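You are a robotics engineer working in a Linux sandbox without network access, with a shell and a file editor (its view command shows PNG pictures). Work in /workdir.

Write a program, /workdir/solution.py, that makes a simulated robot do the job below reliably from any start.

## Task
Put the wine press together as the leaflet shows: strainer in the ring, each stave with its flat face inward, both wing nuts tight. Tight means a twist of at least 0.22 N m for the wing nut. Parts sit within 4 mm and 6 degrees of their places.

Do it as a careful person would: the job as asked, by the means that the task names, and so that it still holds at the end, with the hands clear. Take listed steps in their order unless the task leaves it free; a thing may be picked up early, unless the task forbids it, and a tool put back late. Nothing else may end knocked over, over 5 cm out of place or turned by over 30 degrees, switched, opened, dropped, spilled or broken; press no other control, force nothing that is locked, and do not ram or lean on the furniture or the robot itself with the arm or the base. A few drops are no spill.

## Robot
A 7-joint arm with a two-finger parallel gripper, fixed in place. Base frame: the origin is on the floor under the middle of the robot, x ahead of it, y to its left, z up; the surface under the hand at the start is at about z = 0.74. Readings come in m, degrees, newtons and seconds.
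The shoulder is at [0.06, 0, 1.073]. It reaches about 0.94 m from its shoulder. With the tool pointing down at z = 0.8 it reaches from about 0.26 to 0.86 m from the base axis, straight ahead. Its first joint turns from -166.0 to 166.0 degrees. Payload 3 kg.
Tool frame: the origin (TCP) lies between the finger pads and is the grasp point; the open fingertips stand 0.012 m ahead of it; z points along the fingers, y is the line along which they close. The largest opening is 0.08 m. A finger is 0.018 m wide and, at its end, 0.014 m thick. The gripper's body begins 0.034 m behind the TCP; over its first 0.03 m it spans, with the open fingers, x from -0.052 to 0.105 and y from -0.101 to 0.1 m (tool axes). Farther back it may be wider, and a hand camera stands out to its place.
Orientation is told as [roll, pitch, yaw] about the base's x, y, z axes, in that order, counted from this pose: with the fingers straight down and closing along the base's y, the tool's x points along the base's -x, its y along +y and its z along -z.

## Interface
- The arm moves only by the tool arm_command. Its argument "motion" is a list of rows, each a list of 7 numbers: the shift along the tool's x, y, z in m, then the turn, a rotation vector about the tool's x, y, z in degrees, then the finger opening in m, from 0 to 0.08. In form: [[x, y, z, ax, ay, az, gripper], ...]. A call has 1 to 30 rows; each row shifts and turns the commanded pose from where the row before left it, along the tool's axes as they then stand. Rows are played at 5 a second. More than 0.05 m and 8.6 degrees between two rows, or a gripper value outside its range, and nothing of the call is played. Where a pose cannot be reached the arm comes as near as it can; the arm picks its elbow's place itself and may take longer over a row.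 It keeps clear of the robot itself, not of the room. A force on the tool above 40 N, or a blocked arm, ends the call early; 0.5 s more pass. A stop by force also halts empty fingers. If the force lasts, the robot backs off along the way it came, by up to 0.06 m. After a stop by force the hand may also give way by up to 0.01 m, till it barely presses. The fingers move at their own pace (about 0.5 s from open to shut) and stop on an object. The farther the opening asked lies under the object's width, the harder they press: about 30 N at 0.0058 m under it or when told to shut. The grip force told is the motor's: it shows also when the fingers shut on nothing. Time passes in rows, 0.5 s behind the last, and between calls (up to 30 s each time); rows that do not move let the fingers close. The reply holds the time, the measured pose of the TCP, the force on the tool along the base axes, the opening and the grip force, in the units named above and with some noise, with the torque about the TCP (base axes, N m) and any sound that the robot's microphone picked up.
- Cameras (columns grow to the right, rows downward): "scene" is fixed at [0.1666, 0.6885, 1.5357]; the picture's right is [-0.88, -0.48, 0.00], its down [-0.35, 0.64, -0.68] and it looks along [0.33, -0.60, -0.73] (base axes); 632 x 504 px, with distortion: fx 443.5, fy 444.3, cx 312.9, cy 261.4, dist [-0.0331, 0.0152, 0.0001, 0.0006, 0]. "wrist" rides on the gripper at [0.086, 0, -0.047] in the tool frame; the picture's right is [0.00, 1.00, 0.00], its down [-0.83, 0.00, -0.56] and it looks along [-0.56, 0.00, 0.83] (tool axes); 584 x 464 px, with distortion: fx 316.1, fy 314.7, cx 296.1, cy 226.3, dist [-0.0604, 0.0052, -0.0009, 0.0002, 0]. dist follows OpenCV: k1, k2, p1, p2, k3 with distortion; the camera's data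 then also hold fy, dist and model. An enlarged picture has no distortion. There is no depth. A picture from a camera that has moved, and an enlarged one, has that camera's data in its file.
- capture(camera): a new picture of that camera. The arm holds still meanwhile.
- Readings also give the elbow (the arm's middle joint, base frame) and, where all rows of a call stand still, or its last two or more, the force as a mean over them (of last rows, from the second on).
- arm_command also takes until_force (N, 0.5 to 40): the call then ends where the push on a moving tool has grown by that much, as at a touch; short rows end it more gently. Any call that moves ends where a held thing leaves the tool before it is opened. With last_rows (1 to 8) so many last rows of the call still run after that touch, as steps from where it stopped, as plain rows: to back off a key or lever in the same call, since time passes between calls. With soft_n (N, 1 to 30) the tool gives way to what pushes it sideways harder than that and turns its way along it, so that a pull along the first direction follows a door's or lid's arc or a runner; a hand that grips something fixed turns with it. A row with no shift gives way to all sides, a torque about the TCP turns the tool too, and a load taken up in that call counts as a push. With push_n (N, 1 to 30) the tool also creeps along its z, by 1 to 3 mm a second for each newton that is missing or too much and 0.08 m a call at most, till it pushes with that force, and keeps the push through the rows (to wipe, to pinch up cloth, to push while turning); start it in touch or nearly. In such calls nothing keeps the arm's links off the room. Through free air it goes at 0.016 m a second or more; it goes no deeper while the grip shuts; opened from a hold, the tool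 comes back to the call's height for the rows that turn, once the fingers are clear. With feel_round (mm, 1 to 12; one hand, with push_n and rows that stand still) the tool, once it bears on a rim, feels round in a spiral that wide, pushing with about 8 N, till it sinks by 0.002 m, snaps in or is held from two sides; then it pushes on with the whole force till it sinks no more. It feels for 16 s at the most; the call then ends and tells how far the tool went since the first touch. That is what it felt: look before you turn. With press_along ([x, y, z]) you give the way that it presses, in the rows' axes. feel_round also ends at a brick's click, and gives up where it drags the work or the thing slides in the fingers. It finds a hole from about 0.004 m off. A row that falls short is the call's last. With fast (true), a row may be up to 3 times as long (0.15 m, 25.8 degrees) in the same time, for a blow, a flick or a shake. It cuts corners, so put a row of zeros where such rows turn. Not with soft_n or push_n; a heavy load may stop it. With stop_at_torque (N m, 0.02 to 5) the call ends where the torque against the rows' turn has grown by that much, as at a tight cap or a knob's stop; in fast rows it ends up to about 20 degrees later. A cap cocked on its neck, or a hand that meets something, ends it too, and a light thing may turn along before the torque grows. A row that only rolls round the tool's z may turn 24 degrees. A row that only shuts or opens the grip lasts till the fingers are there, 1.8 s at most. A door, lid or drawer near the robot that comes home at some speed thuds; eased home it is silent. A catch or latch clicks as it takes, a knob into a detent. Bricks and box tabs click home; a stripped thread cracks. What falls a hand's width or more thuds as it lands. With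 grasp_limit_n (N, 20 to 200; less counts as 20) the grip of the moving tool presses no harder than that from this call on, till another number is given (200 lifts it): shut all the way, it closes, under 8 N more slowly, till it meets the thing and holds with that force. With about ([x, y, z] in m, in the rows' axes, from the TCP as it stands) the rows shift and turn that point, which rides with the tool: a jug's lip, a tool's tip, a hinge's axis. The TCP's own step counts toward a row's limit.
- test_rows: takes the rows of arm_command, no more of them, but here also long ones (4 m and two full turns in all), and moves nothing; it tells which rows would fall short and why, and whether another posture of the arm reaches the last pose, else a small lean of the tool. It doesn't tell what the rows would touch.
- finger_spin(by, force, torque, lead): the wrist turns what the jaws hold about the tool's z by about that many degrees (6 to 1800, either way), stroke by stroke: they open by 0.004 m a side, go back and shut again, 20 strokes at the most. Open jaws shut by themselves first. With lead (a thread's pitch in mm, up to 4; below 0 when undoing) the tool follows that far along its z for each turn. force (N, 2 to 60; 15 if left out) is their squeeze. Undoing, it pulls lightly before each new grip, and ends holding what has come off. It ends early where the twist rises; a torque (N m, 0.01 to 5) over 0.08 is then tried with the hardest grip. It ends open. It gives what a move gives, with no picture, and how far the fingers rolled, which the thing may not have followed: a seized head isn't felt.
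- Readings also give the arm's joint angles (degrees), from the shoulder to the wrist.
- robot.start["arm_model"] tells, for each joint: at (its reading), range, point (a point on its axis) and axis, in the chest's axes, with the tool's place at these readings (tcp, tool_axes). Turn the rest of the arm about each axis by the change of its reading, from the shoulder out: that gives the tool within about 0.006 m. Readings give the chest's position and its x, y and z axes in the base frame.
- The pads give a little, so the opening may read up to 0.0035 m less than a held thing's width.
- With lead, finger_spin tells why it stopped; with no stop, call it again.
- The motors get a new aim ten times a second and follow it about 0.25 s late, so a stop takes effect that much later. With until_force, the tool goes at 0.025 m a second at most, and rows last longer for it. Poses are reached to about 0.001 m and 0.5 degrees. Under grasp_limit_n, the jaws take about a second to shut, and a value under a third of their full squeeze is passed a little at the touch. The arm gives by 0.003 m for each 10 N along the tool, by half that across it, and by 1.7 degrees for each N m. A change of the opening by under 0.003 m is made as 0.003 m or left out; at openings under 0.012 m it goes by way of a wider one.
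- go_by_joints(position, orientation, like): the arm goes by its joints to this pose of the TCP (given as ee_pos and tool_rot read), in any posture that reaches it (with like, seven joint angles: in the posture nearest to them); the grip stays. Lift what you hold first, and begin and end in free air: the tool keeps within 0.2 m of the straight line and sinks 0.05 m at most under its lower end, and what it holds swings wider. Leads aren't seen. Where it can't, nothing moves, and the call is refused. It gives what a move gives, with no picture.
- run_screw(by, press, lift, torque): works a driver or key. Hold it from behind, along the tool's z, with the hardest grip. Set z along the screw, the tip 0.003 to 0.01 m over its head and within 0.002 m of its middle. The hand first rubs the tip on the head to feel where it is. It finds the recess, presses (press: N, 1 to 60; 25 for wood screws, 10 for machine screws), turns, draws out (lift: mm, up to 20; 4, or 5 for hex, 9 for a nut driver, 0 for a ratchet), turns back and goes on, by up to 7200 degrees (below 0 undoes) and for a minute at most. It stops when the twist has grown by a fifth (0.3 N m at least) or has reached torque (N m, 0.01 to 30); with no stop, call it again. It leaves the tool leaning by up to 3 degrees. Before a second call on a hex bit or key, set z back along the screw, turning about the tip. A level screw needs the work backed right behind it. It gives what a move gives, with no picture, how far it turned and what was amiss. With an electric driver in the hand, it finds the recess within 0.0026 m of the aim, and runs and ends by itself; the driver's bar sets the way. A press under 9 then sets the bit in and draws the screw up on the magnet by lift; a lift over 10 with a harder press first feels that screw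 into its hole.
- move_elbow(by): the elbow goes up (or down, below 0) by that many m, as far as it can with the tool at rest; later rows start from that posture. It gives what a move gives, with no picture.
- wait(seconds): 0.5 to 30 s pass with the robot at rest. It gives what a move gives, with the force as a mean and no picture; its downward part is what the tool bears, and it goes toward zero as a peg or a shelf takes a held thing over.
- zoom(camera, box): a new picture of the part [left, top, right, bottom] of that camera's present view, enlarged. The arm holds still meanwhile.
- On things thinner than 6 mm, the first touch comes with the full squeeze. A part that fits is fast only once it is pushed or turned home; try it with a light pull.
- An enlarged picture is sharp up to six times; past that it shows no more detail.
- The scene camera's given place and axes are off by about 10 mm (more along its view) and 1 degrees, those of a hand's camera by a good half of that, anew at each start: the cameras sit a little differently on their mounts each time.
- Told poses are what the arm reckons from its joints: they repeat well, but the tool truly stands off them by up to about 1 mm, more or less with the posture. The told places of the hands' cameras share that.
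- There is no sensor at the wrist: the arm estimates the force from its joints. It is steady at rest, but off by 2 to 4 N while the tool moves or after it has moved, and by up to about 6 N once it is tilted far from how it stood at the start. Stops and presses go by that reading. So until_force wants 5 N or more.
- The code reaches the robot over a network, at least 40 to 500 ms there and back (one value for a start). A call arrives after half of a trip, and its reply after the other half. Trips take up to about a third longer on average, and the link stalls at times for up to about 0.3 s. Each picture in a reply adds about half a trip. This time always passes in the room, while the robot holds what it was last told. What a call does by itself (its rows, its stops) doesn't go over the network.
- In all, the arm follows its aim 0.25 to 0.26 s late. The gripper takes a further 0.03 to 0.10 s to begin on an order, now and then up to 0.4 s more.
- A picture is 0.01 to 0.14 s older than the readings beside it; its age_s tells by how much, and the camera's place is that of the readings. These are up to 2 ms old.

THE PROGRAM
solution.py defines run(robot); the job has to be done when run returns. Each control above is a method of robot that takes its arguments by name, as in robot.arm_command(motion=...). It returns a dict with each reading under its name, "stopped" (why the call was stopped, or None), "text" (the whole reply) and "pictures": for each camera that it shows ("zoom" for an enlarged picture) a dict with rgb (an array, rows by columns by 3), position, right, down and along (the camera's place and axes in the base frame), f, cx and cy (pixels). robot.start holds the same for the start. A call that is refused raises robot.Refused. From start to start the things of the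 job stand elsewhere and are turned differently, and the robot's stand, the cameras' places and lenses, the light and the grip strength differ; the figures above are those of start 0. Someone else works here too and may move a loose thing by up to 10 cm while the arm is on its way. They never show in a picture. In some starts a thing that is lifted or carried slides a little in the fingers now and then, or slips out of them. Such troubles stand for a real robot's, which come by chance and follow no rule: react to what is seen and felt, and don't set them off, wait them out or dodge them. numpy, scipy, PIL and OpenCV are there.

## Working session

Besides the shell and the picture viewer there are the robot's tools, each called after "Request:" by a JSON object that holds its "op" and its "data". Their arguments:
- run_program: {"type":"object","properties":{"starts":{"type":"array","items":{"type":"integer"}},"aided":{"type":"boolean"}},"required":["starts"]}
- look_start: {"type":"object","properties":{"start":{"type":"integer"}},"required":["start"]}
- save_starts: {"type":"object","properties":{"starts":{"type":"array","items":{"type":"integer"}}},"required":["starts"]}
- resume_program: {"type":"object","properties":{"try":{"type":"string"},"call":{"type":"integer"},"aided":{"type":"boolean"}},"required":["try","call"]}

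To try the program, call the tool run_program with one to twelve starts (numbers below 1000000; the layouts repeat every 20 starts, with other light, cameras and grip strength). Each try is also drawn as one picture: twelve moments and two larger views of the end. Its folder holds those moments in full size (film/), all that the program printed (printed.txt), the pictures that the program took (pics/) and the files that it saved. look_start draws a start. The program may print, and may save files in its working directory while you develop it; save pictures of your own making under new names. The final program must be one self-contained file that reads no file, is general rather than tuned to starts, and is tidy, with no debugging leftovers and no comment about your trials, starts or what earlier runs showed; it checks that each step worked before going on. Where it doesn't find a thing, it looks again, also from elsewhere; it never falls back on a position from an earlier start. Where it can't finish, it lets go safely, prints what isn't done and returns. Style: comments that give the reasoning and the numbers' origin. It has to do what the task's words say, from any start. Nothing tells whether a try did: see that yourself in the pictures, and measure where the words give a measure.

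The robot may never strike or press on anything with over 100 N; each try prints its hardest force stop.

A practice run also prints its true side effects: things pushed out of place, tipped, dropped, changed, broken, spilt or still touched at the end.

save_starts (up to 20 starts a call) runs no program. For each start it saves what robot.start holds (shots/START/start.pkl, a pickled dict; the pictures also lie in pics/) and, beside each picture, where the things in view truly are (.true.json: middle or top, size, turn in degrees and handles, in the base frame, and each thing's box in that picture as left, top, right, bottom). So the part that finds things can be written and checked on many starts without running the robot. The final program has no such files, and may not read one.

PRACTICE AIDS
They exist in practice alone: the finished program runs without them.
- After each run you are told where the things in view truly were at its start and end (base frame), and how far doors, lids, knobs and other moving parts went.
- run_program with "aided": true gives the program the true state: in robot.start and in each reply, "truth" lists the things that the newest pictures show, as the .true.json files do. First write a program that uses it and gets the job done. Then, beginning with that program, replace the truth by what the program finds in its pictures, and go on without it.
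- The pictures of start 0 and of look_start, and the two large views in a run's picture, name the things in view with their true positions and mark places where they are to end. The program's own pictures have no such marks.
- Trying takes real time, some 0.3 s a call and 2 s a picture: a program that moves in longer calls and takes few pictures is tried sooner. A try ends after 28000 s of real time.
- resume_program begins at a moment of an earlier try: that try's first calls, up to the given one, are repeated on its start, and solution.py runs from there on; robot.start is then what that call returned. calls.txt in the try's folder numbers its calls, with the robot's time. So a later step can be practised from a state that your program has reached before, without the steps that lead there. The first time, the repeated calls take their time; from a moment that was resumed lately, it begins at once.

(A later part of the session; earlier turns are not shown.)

View /workdir/v/a.jpg

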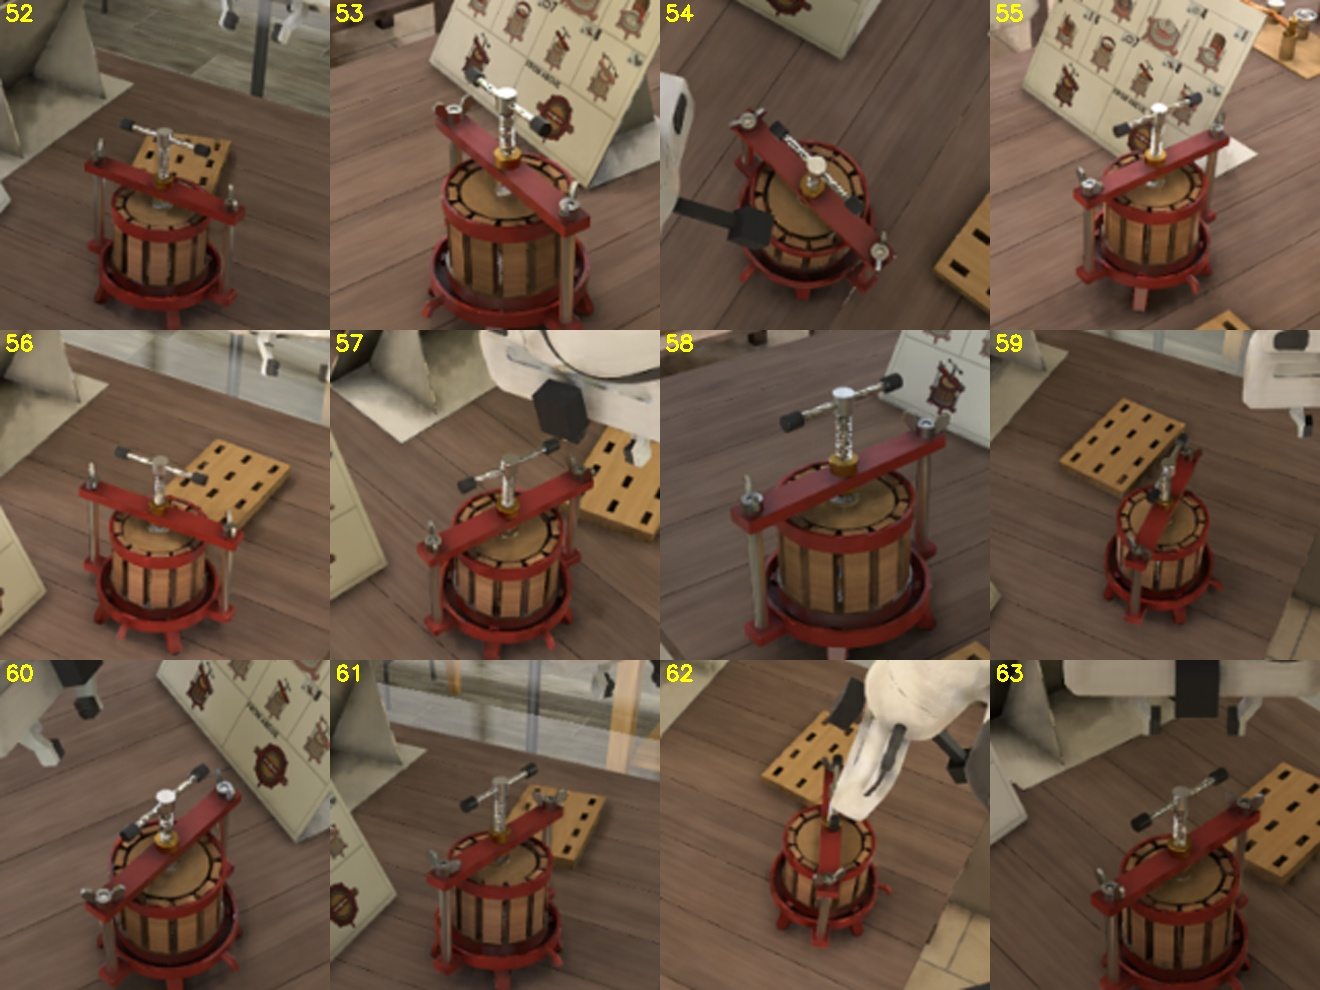

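```bash
cd /workdir && cat mk.sh && ./mk.sh && wc solution.py && awk 'length>120' solution.py | wc -l && grep -n -i -E "debug|dbg|trial|start [0-9]|runs/|open\(|pickle|truth|imwrite|save" solution.py; python3 -c "import ast;ast.parse(open('solution.py').read())"; python3 -m pyflakes solution.py 2>&1 | head
```

```text
#!/bin/sh
cd /workdir; cat src/[a-y]_*.py "$@" > solution.py; python3 -m py_compile solution.py
  2417  16431 127983 solution.py
0
29:def by_merit(trial):
31:    return trial[0]
1156:        picture, trials = self.picture_of(part, 0.03), []
1163:            trials.append(self.fitted(part, guess, self.play_of(part, guess, spread), picture))
1165:            _, best = max(trials, key=by_merit)
1166:            trials += [self.fitted(part, best @ turn(z=yaw), self.play_of(part, best, spread), picture)
1168:        return *max(trials, key=by_merit), picture
1585:        trials = [self.fitted(part, part.pose, spread, picture, frame=self.arm.pose)]
1587:            if max(trials, key=by_merit)[0] < 0.85:
1590:                trials.append((share - 0.1, pose))   # a far guess has to do clearly better
1591:        share, pose = max(trials, key=by_merit)
1803:        others, trials = bodies(other for other in self.known(stave) if not other.lost), [(0.0, poses[0])]
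1813:                trials.append((share, pose))
1814:        return max(trials, key=by_merit)
1840:        return [pose for share, pose in sorted(found, key=lambda trial: -trial[0])[:2] if share > 0.52]
2096:        trial, held = functools.partial(super().fitted, part, frame=frame), part is self.held
2098:            return trial(pose, spread, *pictures)
2100:        share, found = max((trial(pose @ turn(z=rock), spread, *pictures) for rock in rocks), key=by_merit)
python3.13: No module named pyflakes
```

```bash
cd /workdir && sed -n 1,420p solution.py
```

```text
"""Assemble the wine press as its leaflet shows.

Order of the leaflet: ring into the pan, strainer into the ring, twice six staves,
hoop, crossbar, two wing nuts.

Every part is found by its colour and outline in a picture laid flat on the table, and
then measured by fitting a model of its edges to an enlarged wrist picture.  The same
fit tells how a part hangs in the fingers and whether it sits in its place afterwards.

Lengths are in metres and angles in degrees.  Poses are 4 x 4 matrices.  The sizes of the
parts were measured in enlarged pictures, those of the hand come from the robot's data.
"""
import contextlib
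import copy
import functools
import heapq
import itertools

import cv2
import numpy as np
from scipy.optimize import least_squares
from scipy.spatial.transform import Rotation

# ---------------------------------------------------------------------------- poses

UP = np.array([0.0, 0.0, 1.0])


def by_merit(trial):
    """The key by which (merit, pose) pairs are compared."""
    return trial[0]


def shift(x=0.0, y=0.0, z=0.0):
    T = np.eye(4)
    T[:3, 3] = x, y, z
    return T


def turn(x=0.0, y=0.0, z=0.0):
    """Rotation by a rotation vector."""
    T = np.eye(4)
    T[:3, :3] = cv2.Rodrigues(np.radians([x, y, z]))[0]
    return T


def step(d):
    """Six numbers, a shift and a rotation vector, as a pose."""
    return shift(*d[:3]) @ turn(*d[3:6])


def as_step(T):
    return np.r_[T[:3, 3], Rotation.from_matrix(T[:3, :3]).as_rotvec(degrees=True)]


def inv(T):
    return np.linalg.inv(T)


def apply(T, points):
    return np.asarray(points) @ T[:3, :3].T + T[:3, 3]


def at(T):
    return T[:3, 3].copy()


def norm(v):
    return np.linalg.norm(v, axis=-1)


def bearing(v):
    return np.degrees(np.arctan2(v[1], v[0]))


def heading(angle):
    """The level unit vector of a bearing."""
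    a = np.radians(angle)
    return np.array([np.cos(a), np.sin(a), 0 * a]).T


def yaw_of(T):
    return bearing(T[:3, 0])


def lean_of(T):
    return np.degrees(np.arccos(np.clip(T[2, 2], -1, 1)))


def wrap(angle, period=360.0):
    return (angle + period / 2) % period - period / 2


def level(position, yaw=0.0):
    return shift(*position) @ turn(z=yaw)


def swung(T, point, angle):
    """A pose turned about the vertical through a point."""
    return level(point, angle) @ shift(*-point) @ T


def hand_down(position, yaw, pitch=0.0):
    """Tool pose with the fingers down.  The camera is on the side opposite to yaw; a
    positive pitch lifts it, and at 34 degrees it looks straight down."""
    return level(position, yaw) @ turn(y=pitch) @ turn(y=180)


# --------------------------------------------------------------------------- shapes

SKIN = 0.0002   # solids shrink by this in sight tests, so that they do not hide their own edges


def steps(a, b, spacing):
    return np.linspace(a, b, 2 + int(np.max(np.abs(b - a)) / spacing))


def line_points(a, b, spacing, wanted=0):
    """Points along a line, with its direction.  To have as many as wanted they may be four times as close."""
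    n = max(2, int(norm(b - a) / spacing), min(wanted, int(4 * norm(b - a) / spacing)))
    share = (np.arange(n) + 1) / (n + 1)
    return np.c_[a + np.outer(share, b - a), np.tile((b - a) / norm(b - a), (n, 1))]


class Shape:
    """A profile drawn out along z.  edges says which of its edges show in pictures
    ("all", "top" or None); a shape that is not solid hides nothing."""

    def __init__(self, z0, z1, pose, edges, solid):
        self.z0, self.z1, self.edges, self.solid = z0, z1, edges, solid
        self.pose = np.eye(4) if pose is None else pose

    def heights(self):
        return {"all": (self.z0, self.z1), "top": (self.z1,)}[self.edges]

    def between_ends(self, P, D):
        """The stretch of each ray P + t D, 0 < t < 1, between the shape's two ends."""
        ends = (np.array([[self.z0 + SKIN], [self.z1 - SKIN]]) - P[:, 2]) / (D[:, 2] + 1e-12)
        return np.maximum(ends.min(0), 0), np.minimum(ends.max(0), 1)

    def distance(self, P):
        """Signed distance of points; beside corners it errs on the small side."""
        side = self.profile_distance(P[..., :2])
        end = np.maximum(self.z0 - P[..., 2], P[..., 2] - self.z1)
        return np.hypot(np.maximum(side, 0), np.maximum(end, 0)) + np.minimum(np.maximum(side, end), 0)

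    def surface(self, spacing):
        """Points all over the surface, in the axes of the part that the shape belongs to."""
        rim = self.rim(spacing)
        spans = [steps(lo, hi, spacing) for lo, hi in zip(rim.min(0), rim.max(0))]
        face = np.array(list(itertools.product(*spans)))
        face = face[self.profile_distance(face) < -0.001]
        layers = [(rim, z) for z in steps(self.z0, self.z1, spacing)] + [(face, self.z0), (face, self.z1)]
        return apply(self.pose, np.vstack([np.c_[xy, np.full(len(xy), z)] for xy, z in layers]))


class Prism(Shape):
    """Corners run anticlockwise; a solid prism has to be convex.  wanted is the number of points
    for short edges that are to have a say beside the long ones."""

    def __init__(self, corners, z0, z1, pose=None, edges="all", solid=True, wanted=0):
        super().__init__(z0, z1, pose, edges, solid)
        self.corners, self.wanted = np.array(corners, float), wanted
        sides = np.roll(self.corners, -1, 0) - self.corners
        self.normals = sides[:, ::-1] * [1, -1] / norm(sides)[:, None]
        self.offsets = (self.normals * self.corners).sum(1)

    def profile_distance(self, xy):
        return (xy @ self.normals.T - self.offsets).max(-1)

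    def rim(self, spacing):
        return np.vstack([steps(a, b, spacing)[1:] for a, b in zip(self.corners, np.roll(self.corners, -1, 0))])

    def blocks(self, P, D):
        first, last = self.between_ends(P, D)
        rate = D[:, :2] @ self.normals.T + 1e-12
        cross = (self.offsets - SKIN - P[:, :2] @ self.normals.T) / rate
        return (np.maximum(first, np.where(rate < 0, cross, 0).max(1))
                < np.minimum(last, np.where(rate > 0, cross, 1).min(1)))

    def outline(self, eye, spacing):
        lines = []
        for a, b in zip(self.corners, np.roll(self.corners, -1, 0)):
            lines += [(np.r_[a, z], np.r_[b, z]) for z in self.heights()]
            if self.edges == "all":
                lines.append((np.r_[a, self.z0], np.r_[a, self.z1]))
        return np.vstack([line_points(a, b, spacing, self.wanted) for a, b in lines])


class Tube(Shape):
    def __init__(self, inner, outer, z0, z1, pose=None, edges="all", solid=True):
        super().__init__(z0, z1, pose, edges, solid)
        self.inner, self.outer = inner, outer

    def profile_distance(self, xy):
        r = norm(xy)
        return np.maximum(r - self.outer, self.inner - r) if self.inner else r - self.outer

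    def rim(self, spacing):
        angles = np.linspace(0, 360, max(8, int(2 * np.pi * self.outer / spacing)), endpoint=False)
        return self.outer * heading(angles)[:, :2]

    def blocks(self, P, D):
        first, last = self.between_ends(P, D)
        speed = (D[:, :2] ** 2).sum(1) + 1e-12
        nearest = np.clip(-(P[:, :2] * D[:, :2]).sum(1) / speed, first, last)
        r_first, r_near, r_last = (norm(P[:, :2] + t[:, None] * D[:, :2]) for t in (first, nearest, last))
        return (first < last) & (r_near < self.outer - SKIN) & (np.maximum(r_first, r_last) > self.inner + SKIN)

    def outline(self, eye, spacing):
        rows = []
        for r, z in itertools.product([r for r in (self.inner, self.outer) if r], self.heights()):
            a = np.linspace(0, 2 * np.pi, max(12, int(2 * np.pi * r / spacing)), endpoint=False)
            rows.append(np.c_[r * np.cos(a), r * np.sin(a), z + 0 * a, -np.sin(a), np.cos(a), 0 * a])
        if self.edges == "all" and norm(eye[:2]) > 1.5 * self.outer:
            for side in (-1, 1):   # the two lines where the sight grazes the mantle
                a = np.arctan2(eye[1], eye[0]) + side * np.arccos(self.outer / norm(eye[:2]))
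                xy = self.outer * np.array([np.cos(a), np.sin(a)])
                rows.append(line_points(np.r_[xy, self.z0], np.r_[xy, self.z1], spacing))
        return np.vstack(rows)


def box(x0, x1, y0, y1, z0, z1, **options):
    return Prism([(x0, y0), (x1, y0), (x1, y1), (x0, y1)], z0, z1, **options)


def place(shapes, pose):
    """A body: a list of (shape, the shape's pose)."""
    return [(shape, pose @ shape.pose) for shape in shapes]


def moved(body, T):
    return [(shape, T @ pose) for shape, pose in body]


def surface(shapes, spacing=0.007):
    """The spacing is under the width of the thinnest things that stand about: studs and handle."""
    return np.vstack([shape.surface(spacing) for shape in shapes if shape.solid])


def hidden(points, eye, body):
    out = np.zeros(len(points), bool)
    for shape, pose in body:
        if shape.solid:
            back = inv(pose)
            P = apply(back, points)
            out |= shape.blocks(P, apply(back, eye) - P)
    return out


def distance(points, body):
    return np.min([shape.distance(apply(inv(pose), points)) for shape, pose in body if shape.solid],
                  axis=0, initial=np.inf)


# ---------------------------------------------------------------------------- parts
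# A part's origin is the middle of its underside, with z up as it sits in the press.

SIDEWAYS = turn(x=90)   # for profiles drawn in x and z

# Pan: x runs through the posts, and the spout is at -y.
PAN_FLOOR, PAN_RIM, POST_X, POST_SHOULDER, STUD_TOP = 0.045, 0.0577, 0.104, 0.172, 0.196
SPOUT = (0.0, -0.095, 0.042)
PAN = [Tube(0.0818, 0.0871, 0.036, PAN_RIM, edges="top"), Tube(0, 0.085, 0.034, PAN_FLOOR, edges=None),
       box(-0.006, 0.006, -0.11, -0.085, 0.025, 0.05, edges=None)]
for half in (turn(), turn(z=180)):
    PAN += [box(0.085, 0.117, -0.0125, 0.0125, 0.036, 0.0485, pose=half, edges="top"),
            Tube(0, 0.007, 0.047, POST_SHOULDER, pose=half @ shift(POST_X)),
            Tube(0, 0.004, POST_SHOULDER - 0.001, STUD_TOP - 0.001, pose=half @ shift(POST_X), edges=None),
            Tube(0, 0.003, POST_SHOULDER, STUD_TOP, pose=half @ shift(POST_X), edges="top")]
    for corner in (half @ turn(z=45), half @ turn(z=135)):   # a foot, and a lug that centres the ring
        PAN += [box(0.06, 0.1, -0.008, 0.008, 0, 0.036, pose=corner, edges=None),
                box(0.0695, 0.076, -0.005, 0.005, 0.04, PAN_RIM, pose=corner, edges=None)]
STUD = [Tube(0, 0.004, -0.009, -0.001), Tube(0, 0.003, -0.002, 0, edges="top")]   # from its tip down

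# Ring: twelve slots, the first on x.  Of bright metal only the top face shows, since the
# sides mirror the table.
RING_IN, RING_OUT, RING_HEIGHT, SLOT_RADIUS, SLOT_FLOOR = 0.0473, 0.068, 0.02, 0.057, 0.004
SLOTS = [turn(z=30 * k) @ shift(SLOT_RADIUS, 0, SLOT_FLOOR) for k in range(12)]
RING = [Tube(RING_IN, RING_OUT, 0, RING_HEIGHT, edges="top")]
RING += [box(-0.00516, 0.00516, -0.01216, 0.01216, 0, RING_HEIGHT - SLOT_FLOOR, pose=slot, edges="top", solid=False)
         for slot in SLOTS]

KNOB_TOP = 0.032
STRAINER = [Tube(0, 0.0463, 0, 0.004, edges="top"), Tube(0, 0.0045, 0.003, 0.019, edges=None),
            Tube(0, 0.009, 0.018, KNOB_TOP, edges="top")]

# Stave: the flat face is at -x; the other face is stepped back alike at both ends.
STAVE_LENGTH, TENON, HOOP_STEP = 0.105, 0.016, 0.089
STAVE = [box(-0.005, 0.005, -0.0119, 0.0119, 0, STAVE_LENGTH, edges=None),
         box(0, 0.008, -0.0119, 0.0119, TENON, HOOP_STEP, edges=None),
         Prism([(-0.005, 0), (0.005, 0), (0.005, TENON), (0.008, TENON), (0.008, HOOP_STEP), (0.005, HOOP_STEP),
                (0.005, STAVE_LENGTH), (-0.005, STAVE_LENGTH)], -0.0119, 0.0119, SIDEWAYS, solid=False, wanted=10)]
OTHER_END_UP = shift(z=STAVE_LENGTH) @ turn(x=180)

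RACK_TOP = 0.0217
RACK_HOLES = [shift(0.052 * (i - 1), 0.056 * (j - 1.5), 0.006) for i in range(3) for j in range(4)]
RACK = [box(-0.072, 0.072, -0.1092, 0.1092, 0, RACK_TOP)]
RACK += [box(-0.0055, 0.0055, -0.0125, 0.0125, 0, RACK_TOP - 0.006, pose=hole, edges="top", solid=False)
         for hole in RACK_HOLES]

# Hoop: its inner edges are chamfered.
HOOP_IN, HOOP_OUT, HOOP_HEIGHT = 0.0635, 0.0684, 0.018
HOOP = [Tube(0.0647, HOOP_OUT, 0, HOOP_HEIGHT), Tube(HOOP_IN, 0.066, 0.002, HOOP_HEIGHT - 0.002, edges=None)]

# Crossbar with its pressing plate, spindle and handle; the bar and the handle run along x.
BAR_BOTTOM, BAR_TOP, HANDLE_HEIGHT = 0.032, 0.046, 0.118
ALONG_HANDLE = shift(z=HANDLE_HEIGHT) @ turn(y=90)
CROSSBAR = [box(-0.118, 0.118, -0.015, 0.015, BAR_BOTTOM, BAR_TOP), Tube(0, 0.049, 0, 0.011, edges="top"),
            Tube(0, 0.012, 0.01, 0.058, edges=None), Tube(0, 0.006, 0.05, 0.11, edges=None),
            Tube(0, 0.01, 0.106, 0.126, edges="top"), Tube(0, 0.004, -0.05, 0.05, pose=ALONG_HANDLE, edges=None),
            Tube(0, 0.007, 0.047, 0.065, pose=ALONG_HANDLE), Tube(0, 0.007, -0.065, -0.047, pose=ALONG_HANDLE)]
CROSSBAR += [Tube(0, 0.0048, 0, BAR_TOP, pose=shift(x), edges="top", solid=False) for x in (-POST_X, POST_X)]

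# Wing nut: the wings lie in x and z.  Their outer edges are parallel, which makes a grip.
HUB_RADIUS, HUB_HEIGHT, WING_REACH, WING_MIDDLE, WING_HALF = 0.0096, 0.012, 0.0228, 0.018, 0.0022
WING = [(0.008, 0.002), (0.0139, 0.004), (0.0229, 0.0142), (0.0227, 0.0216), (0.019, 0.0249), (0.012, 0.0219),
        (0.008, 0.012)]
NUT = [Tube(0.004, HUB_RADIUS, 0, HUB_HEIGHT)]
NUT += [Prism(WING, -WING_HALF, WING_HALF, pose=half @ SIDEWAYS) for half in (turn(), turn(z=180))]

# The leaflet's stands, 0.415 m wide and 0.265 m tall, with x running back from the foot.  The printed
# side leans back by 0.14 m, the blank side by 0.04 m; each gets 15 mm of margin.
STAND_FOOT = [box(0, 0.12, -0.2075, 0.2075, 0, 0.01)]
BEHIND_FOOT = [box(0.12, 1, -1, 1, 0, 0.01)]
STANDS = {printed: [Prism([(-0.015, 0), (0.2, 0), (0.2, 0.28), (setback - 0.015, 0.28)], -0.222, 0.222, pose=SIDEWAYS)]
          for printed, setback in ((True, 0.14), (False, 0.04))}

FINGERTIP = 0.012   # ahead of the TCP


def hand_shapes(opening):
    """The hand in tool axes: fingers, body, the housing at -x, the camera, the wrist."""
    shapes = []
    for half in (turn(), turn(z=180)):
        shapes += [box(-0.009, 0.009, opening / 2, opening / 2 + 0.014, -0.008, FINGERTIP, pose=half),
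                   box(-0.011, 0.011, opening / 2 + 0.006, opening / 2 + 0.028, -0.036, -0.007, pose=half)]
    return shapes + [box(-0.0175, 0.0175, -0.101, 0.101, -0.055, -0.034),
                     box(-0.028, 0.028, -0.101, 0.101, -0.105, -0.055),
                     box(-0.052, -0.02, -0.025, 0.025, -0.1, -0.045),
                     box(0.07, 0.105, -0.02, 0.02, -0.07, -0.034), box(0.02, 0.08, -0.008, 0.008, -0.09, -0.055),
                     Tube(0, 0.05, -0.26, -0.1)]


@functools.cache
def finger_points(opening):
    return surface(hand_shapes(opening)[:4])


@functools.cache
def hand_points(opening):
    shapes = hand_shapes(opening)
    return np.vstack([finger_points(opening), surface(shapes[4:-1]), surface(shapes[-1:], 0.015)])


# --------------------------------------------------------------------------- vision

class Picture:
    """A picture with its camera's pose.  correction is what the calibration found wrong
    with the told pose, as a step in the camera's own axes."""

    def __init__(self, data, correction=(0,) * 6):
        u, _, v = np.linalg.svd(np.column_stack([data["right"], data["down"], data["along"]]))
        self.told = shift(*data["position"])
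        self.told[:3, :3] = u @ v
        self.focal = np.array([data["f"], data.get("fy", data["f"])])
        self.centre = np.array([data["cx"], data["cy"]])
        self.dist = data.get("dist")
        self.size = np.array(data["rgb"].shape[1::-1])
        # Logarithms make steps of colour independent of the exposure; 16 keeps the grain
        # of dark places down.
        self.log = np.log(cv2.GaussianBlur(data["rgb"].astype(np.float32), (0, 0), 0.7) + 16)
        self.screen = []   # the hand, where it stands before the lens
        self.correct(correction)

    def correct(self, correction):
        self.pose = self.told @ step(correction)
        self.eye = at(self.pose)

    def project(self, points):
        X = (np.asarray(points) - self.eye) @ self.pose[:3, :3]
        x = X[..., :2] / np.maximum(X[..., 2:], 1e-3)
        if self.dist is not None:
            k1, k2, p1, p2, _ = self.dist
            u, v = x[..., :1], x[..., 1:]
            r = np.minimum(u * u + v * v, 2.0)   # the polynomial is void outside the picture
            x = x * (1 + k1 * r + k2 * r * r) + np.concatenate(
                [2 * p1 * u * v + p2 * (r + 2 * u * u), p1 * (r + 2 * v * v) + 2 * p2 * u * v], -1).clip(-0.01, 0.01)
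        return x * self.focal + self.centre

    def inside(self, pixels, margin=2):
        return np.all((pixels > margin) & (pixels < self.size - 1 - margin), axis=-1)

    def sample(self, pixels):
        grid = np.clip(pixels, -10, 5000).astype(np.float32)
        return cv2.remap(self.log, grid[..., 0], grid[..., 1], cv2.INTER_LINEAR, borderMode=cv2.BORDER_REPLICATE)

    def pixel_size(self, point):
        return norm(point - self.eye) / self.focal[0]


def chroma(log):
    """Red over green and green over blue."""
    return np.stack([log[..., 0] - log[..., 1], log[..., 1] - log[..., 2]], -1)


def material(name, tint):
    """How much a chroma, counted from the table's, is that of a material (0 to 1).  The red
    paint lies near (0.7, -0.1), oak and the rack near (0.1, 0.25), and the grey of steel and
    card near (-0.17, -0.05)."""
    red, yellow = tint[..., 0], tint[..., 1]
    if name == "red":
        return np.clip((red - yellow - 0.15) / 0.2, 0, 1)
    if name == "wood":
        return np.clip((yellow - 0.1) / 0.12, 0, 1) * np.clip((0.5 - red) / 0.15, 0, 1)
    return np.clip((-red - 0.04) / 0.07, 0, 1) * np.clip((0.16 - yellow) / 0.08, 0, 1)


def flat_view(picture, centre, reach, cell):
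    """The colours on a level square round centre, where it is seen, and the cells' places."""
```

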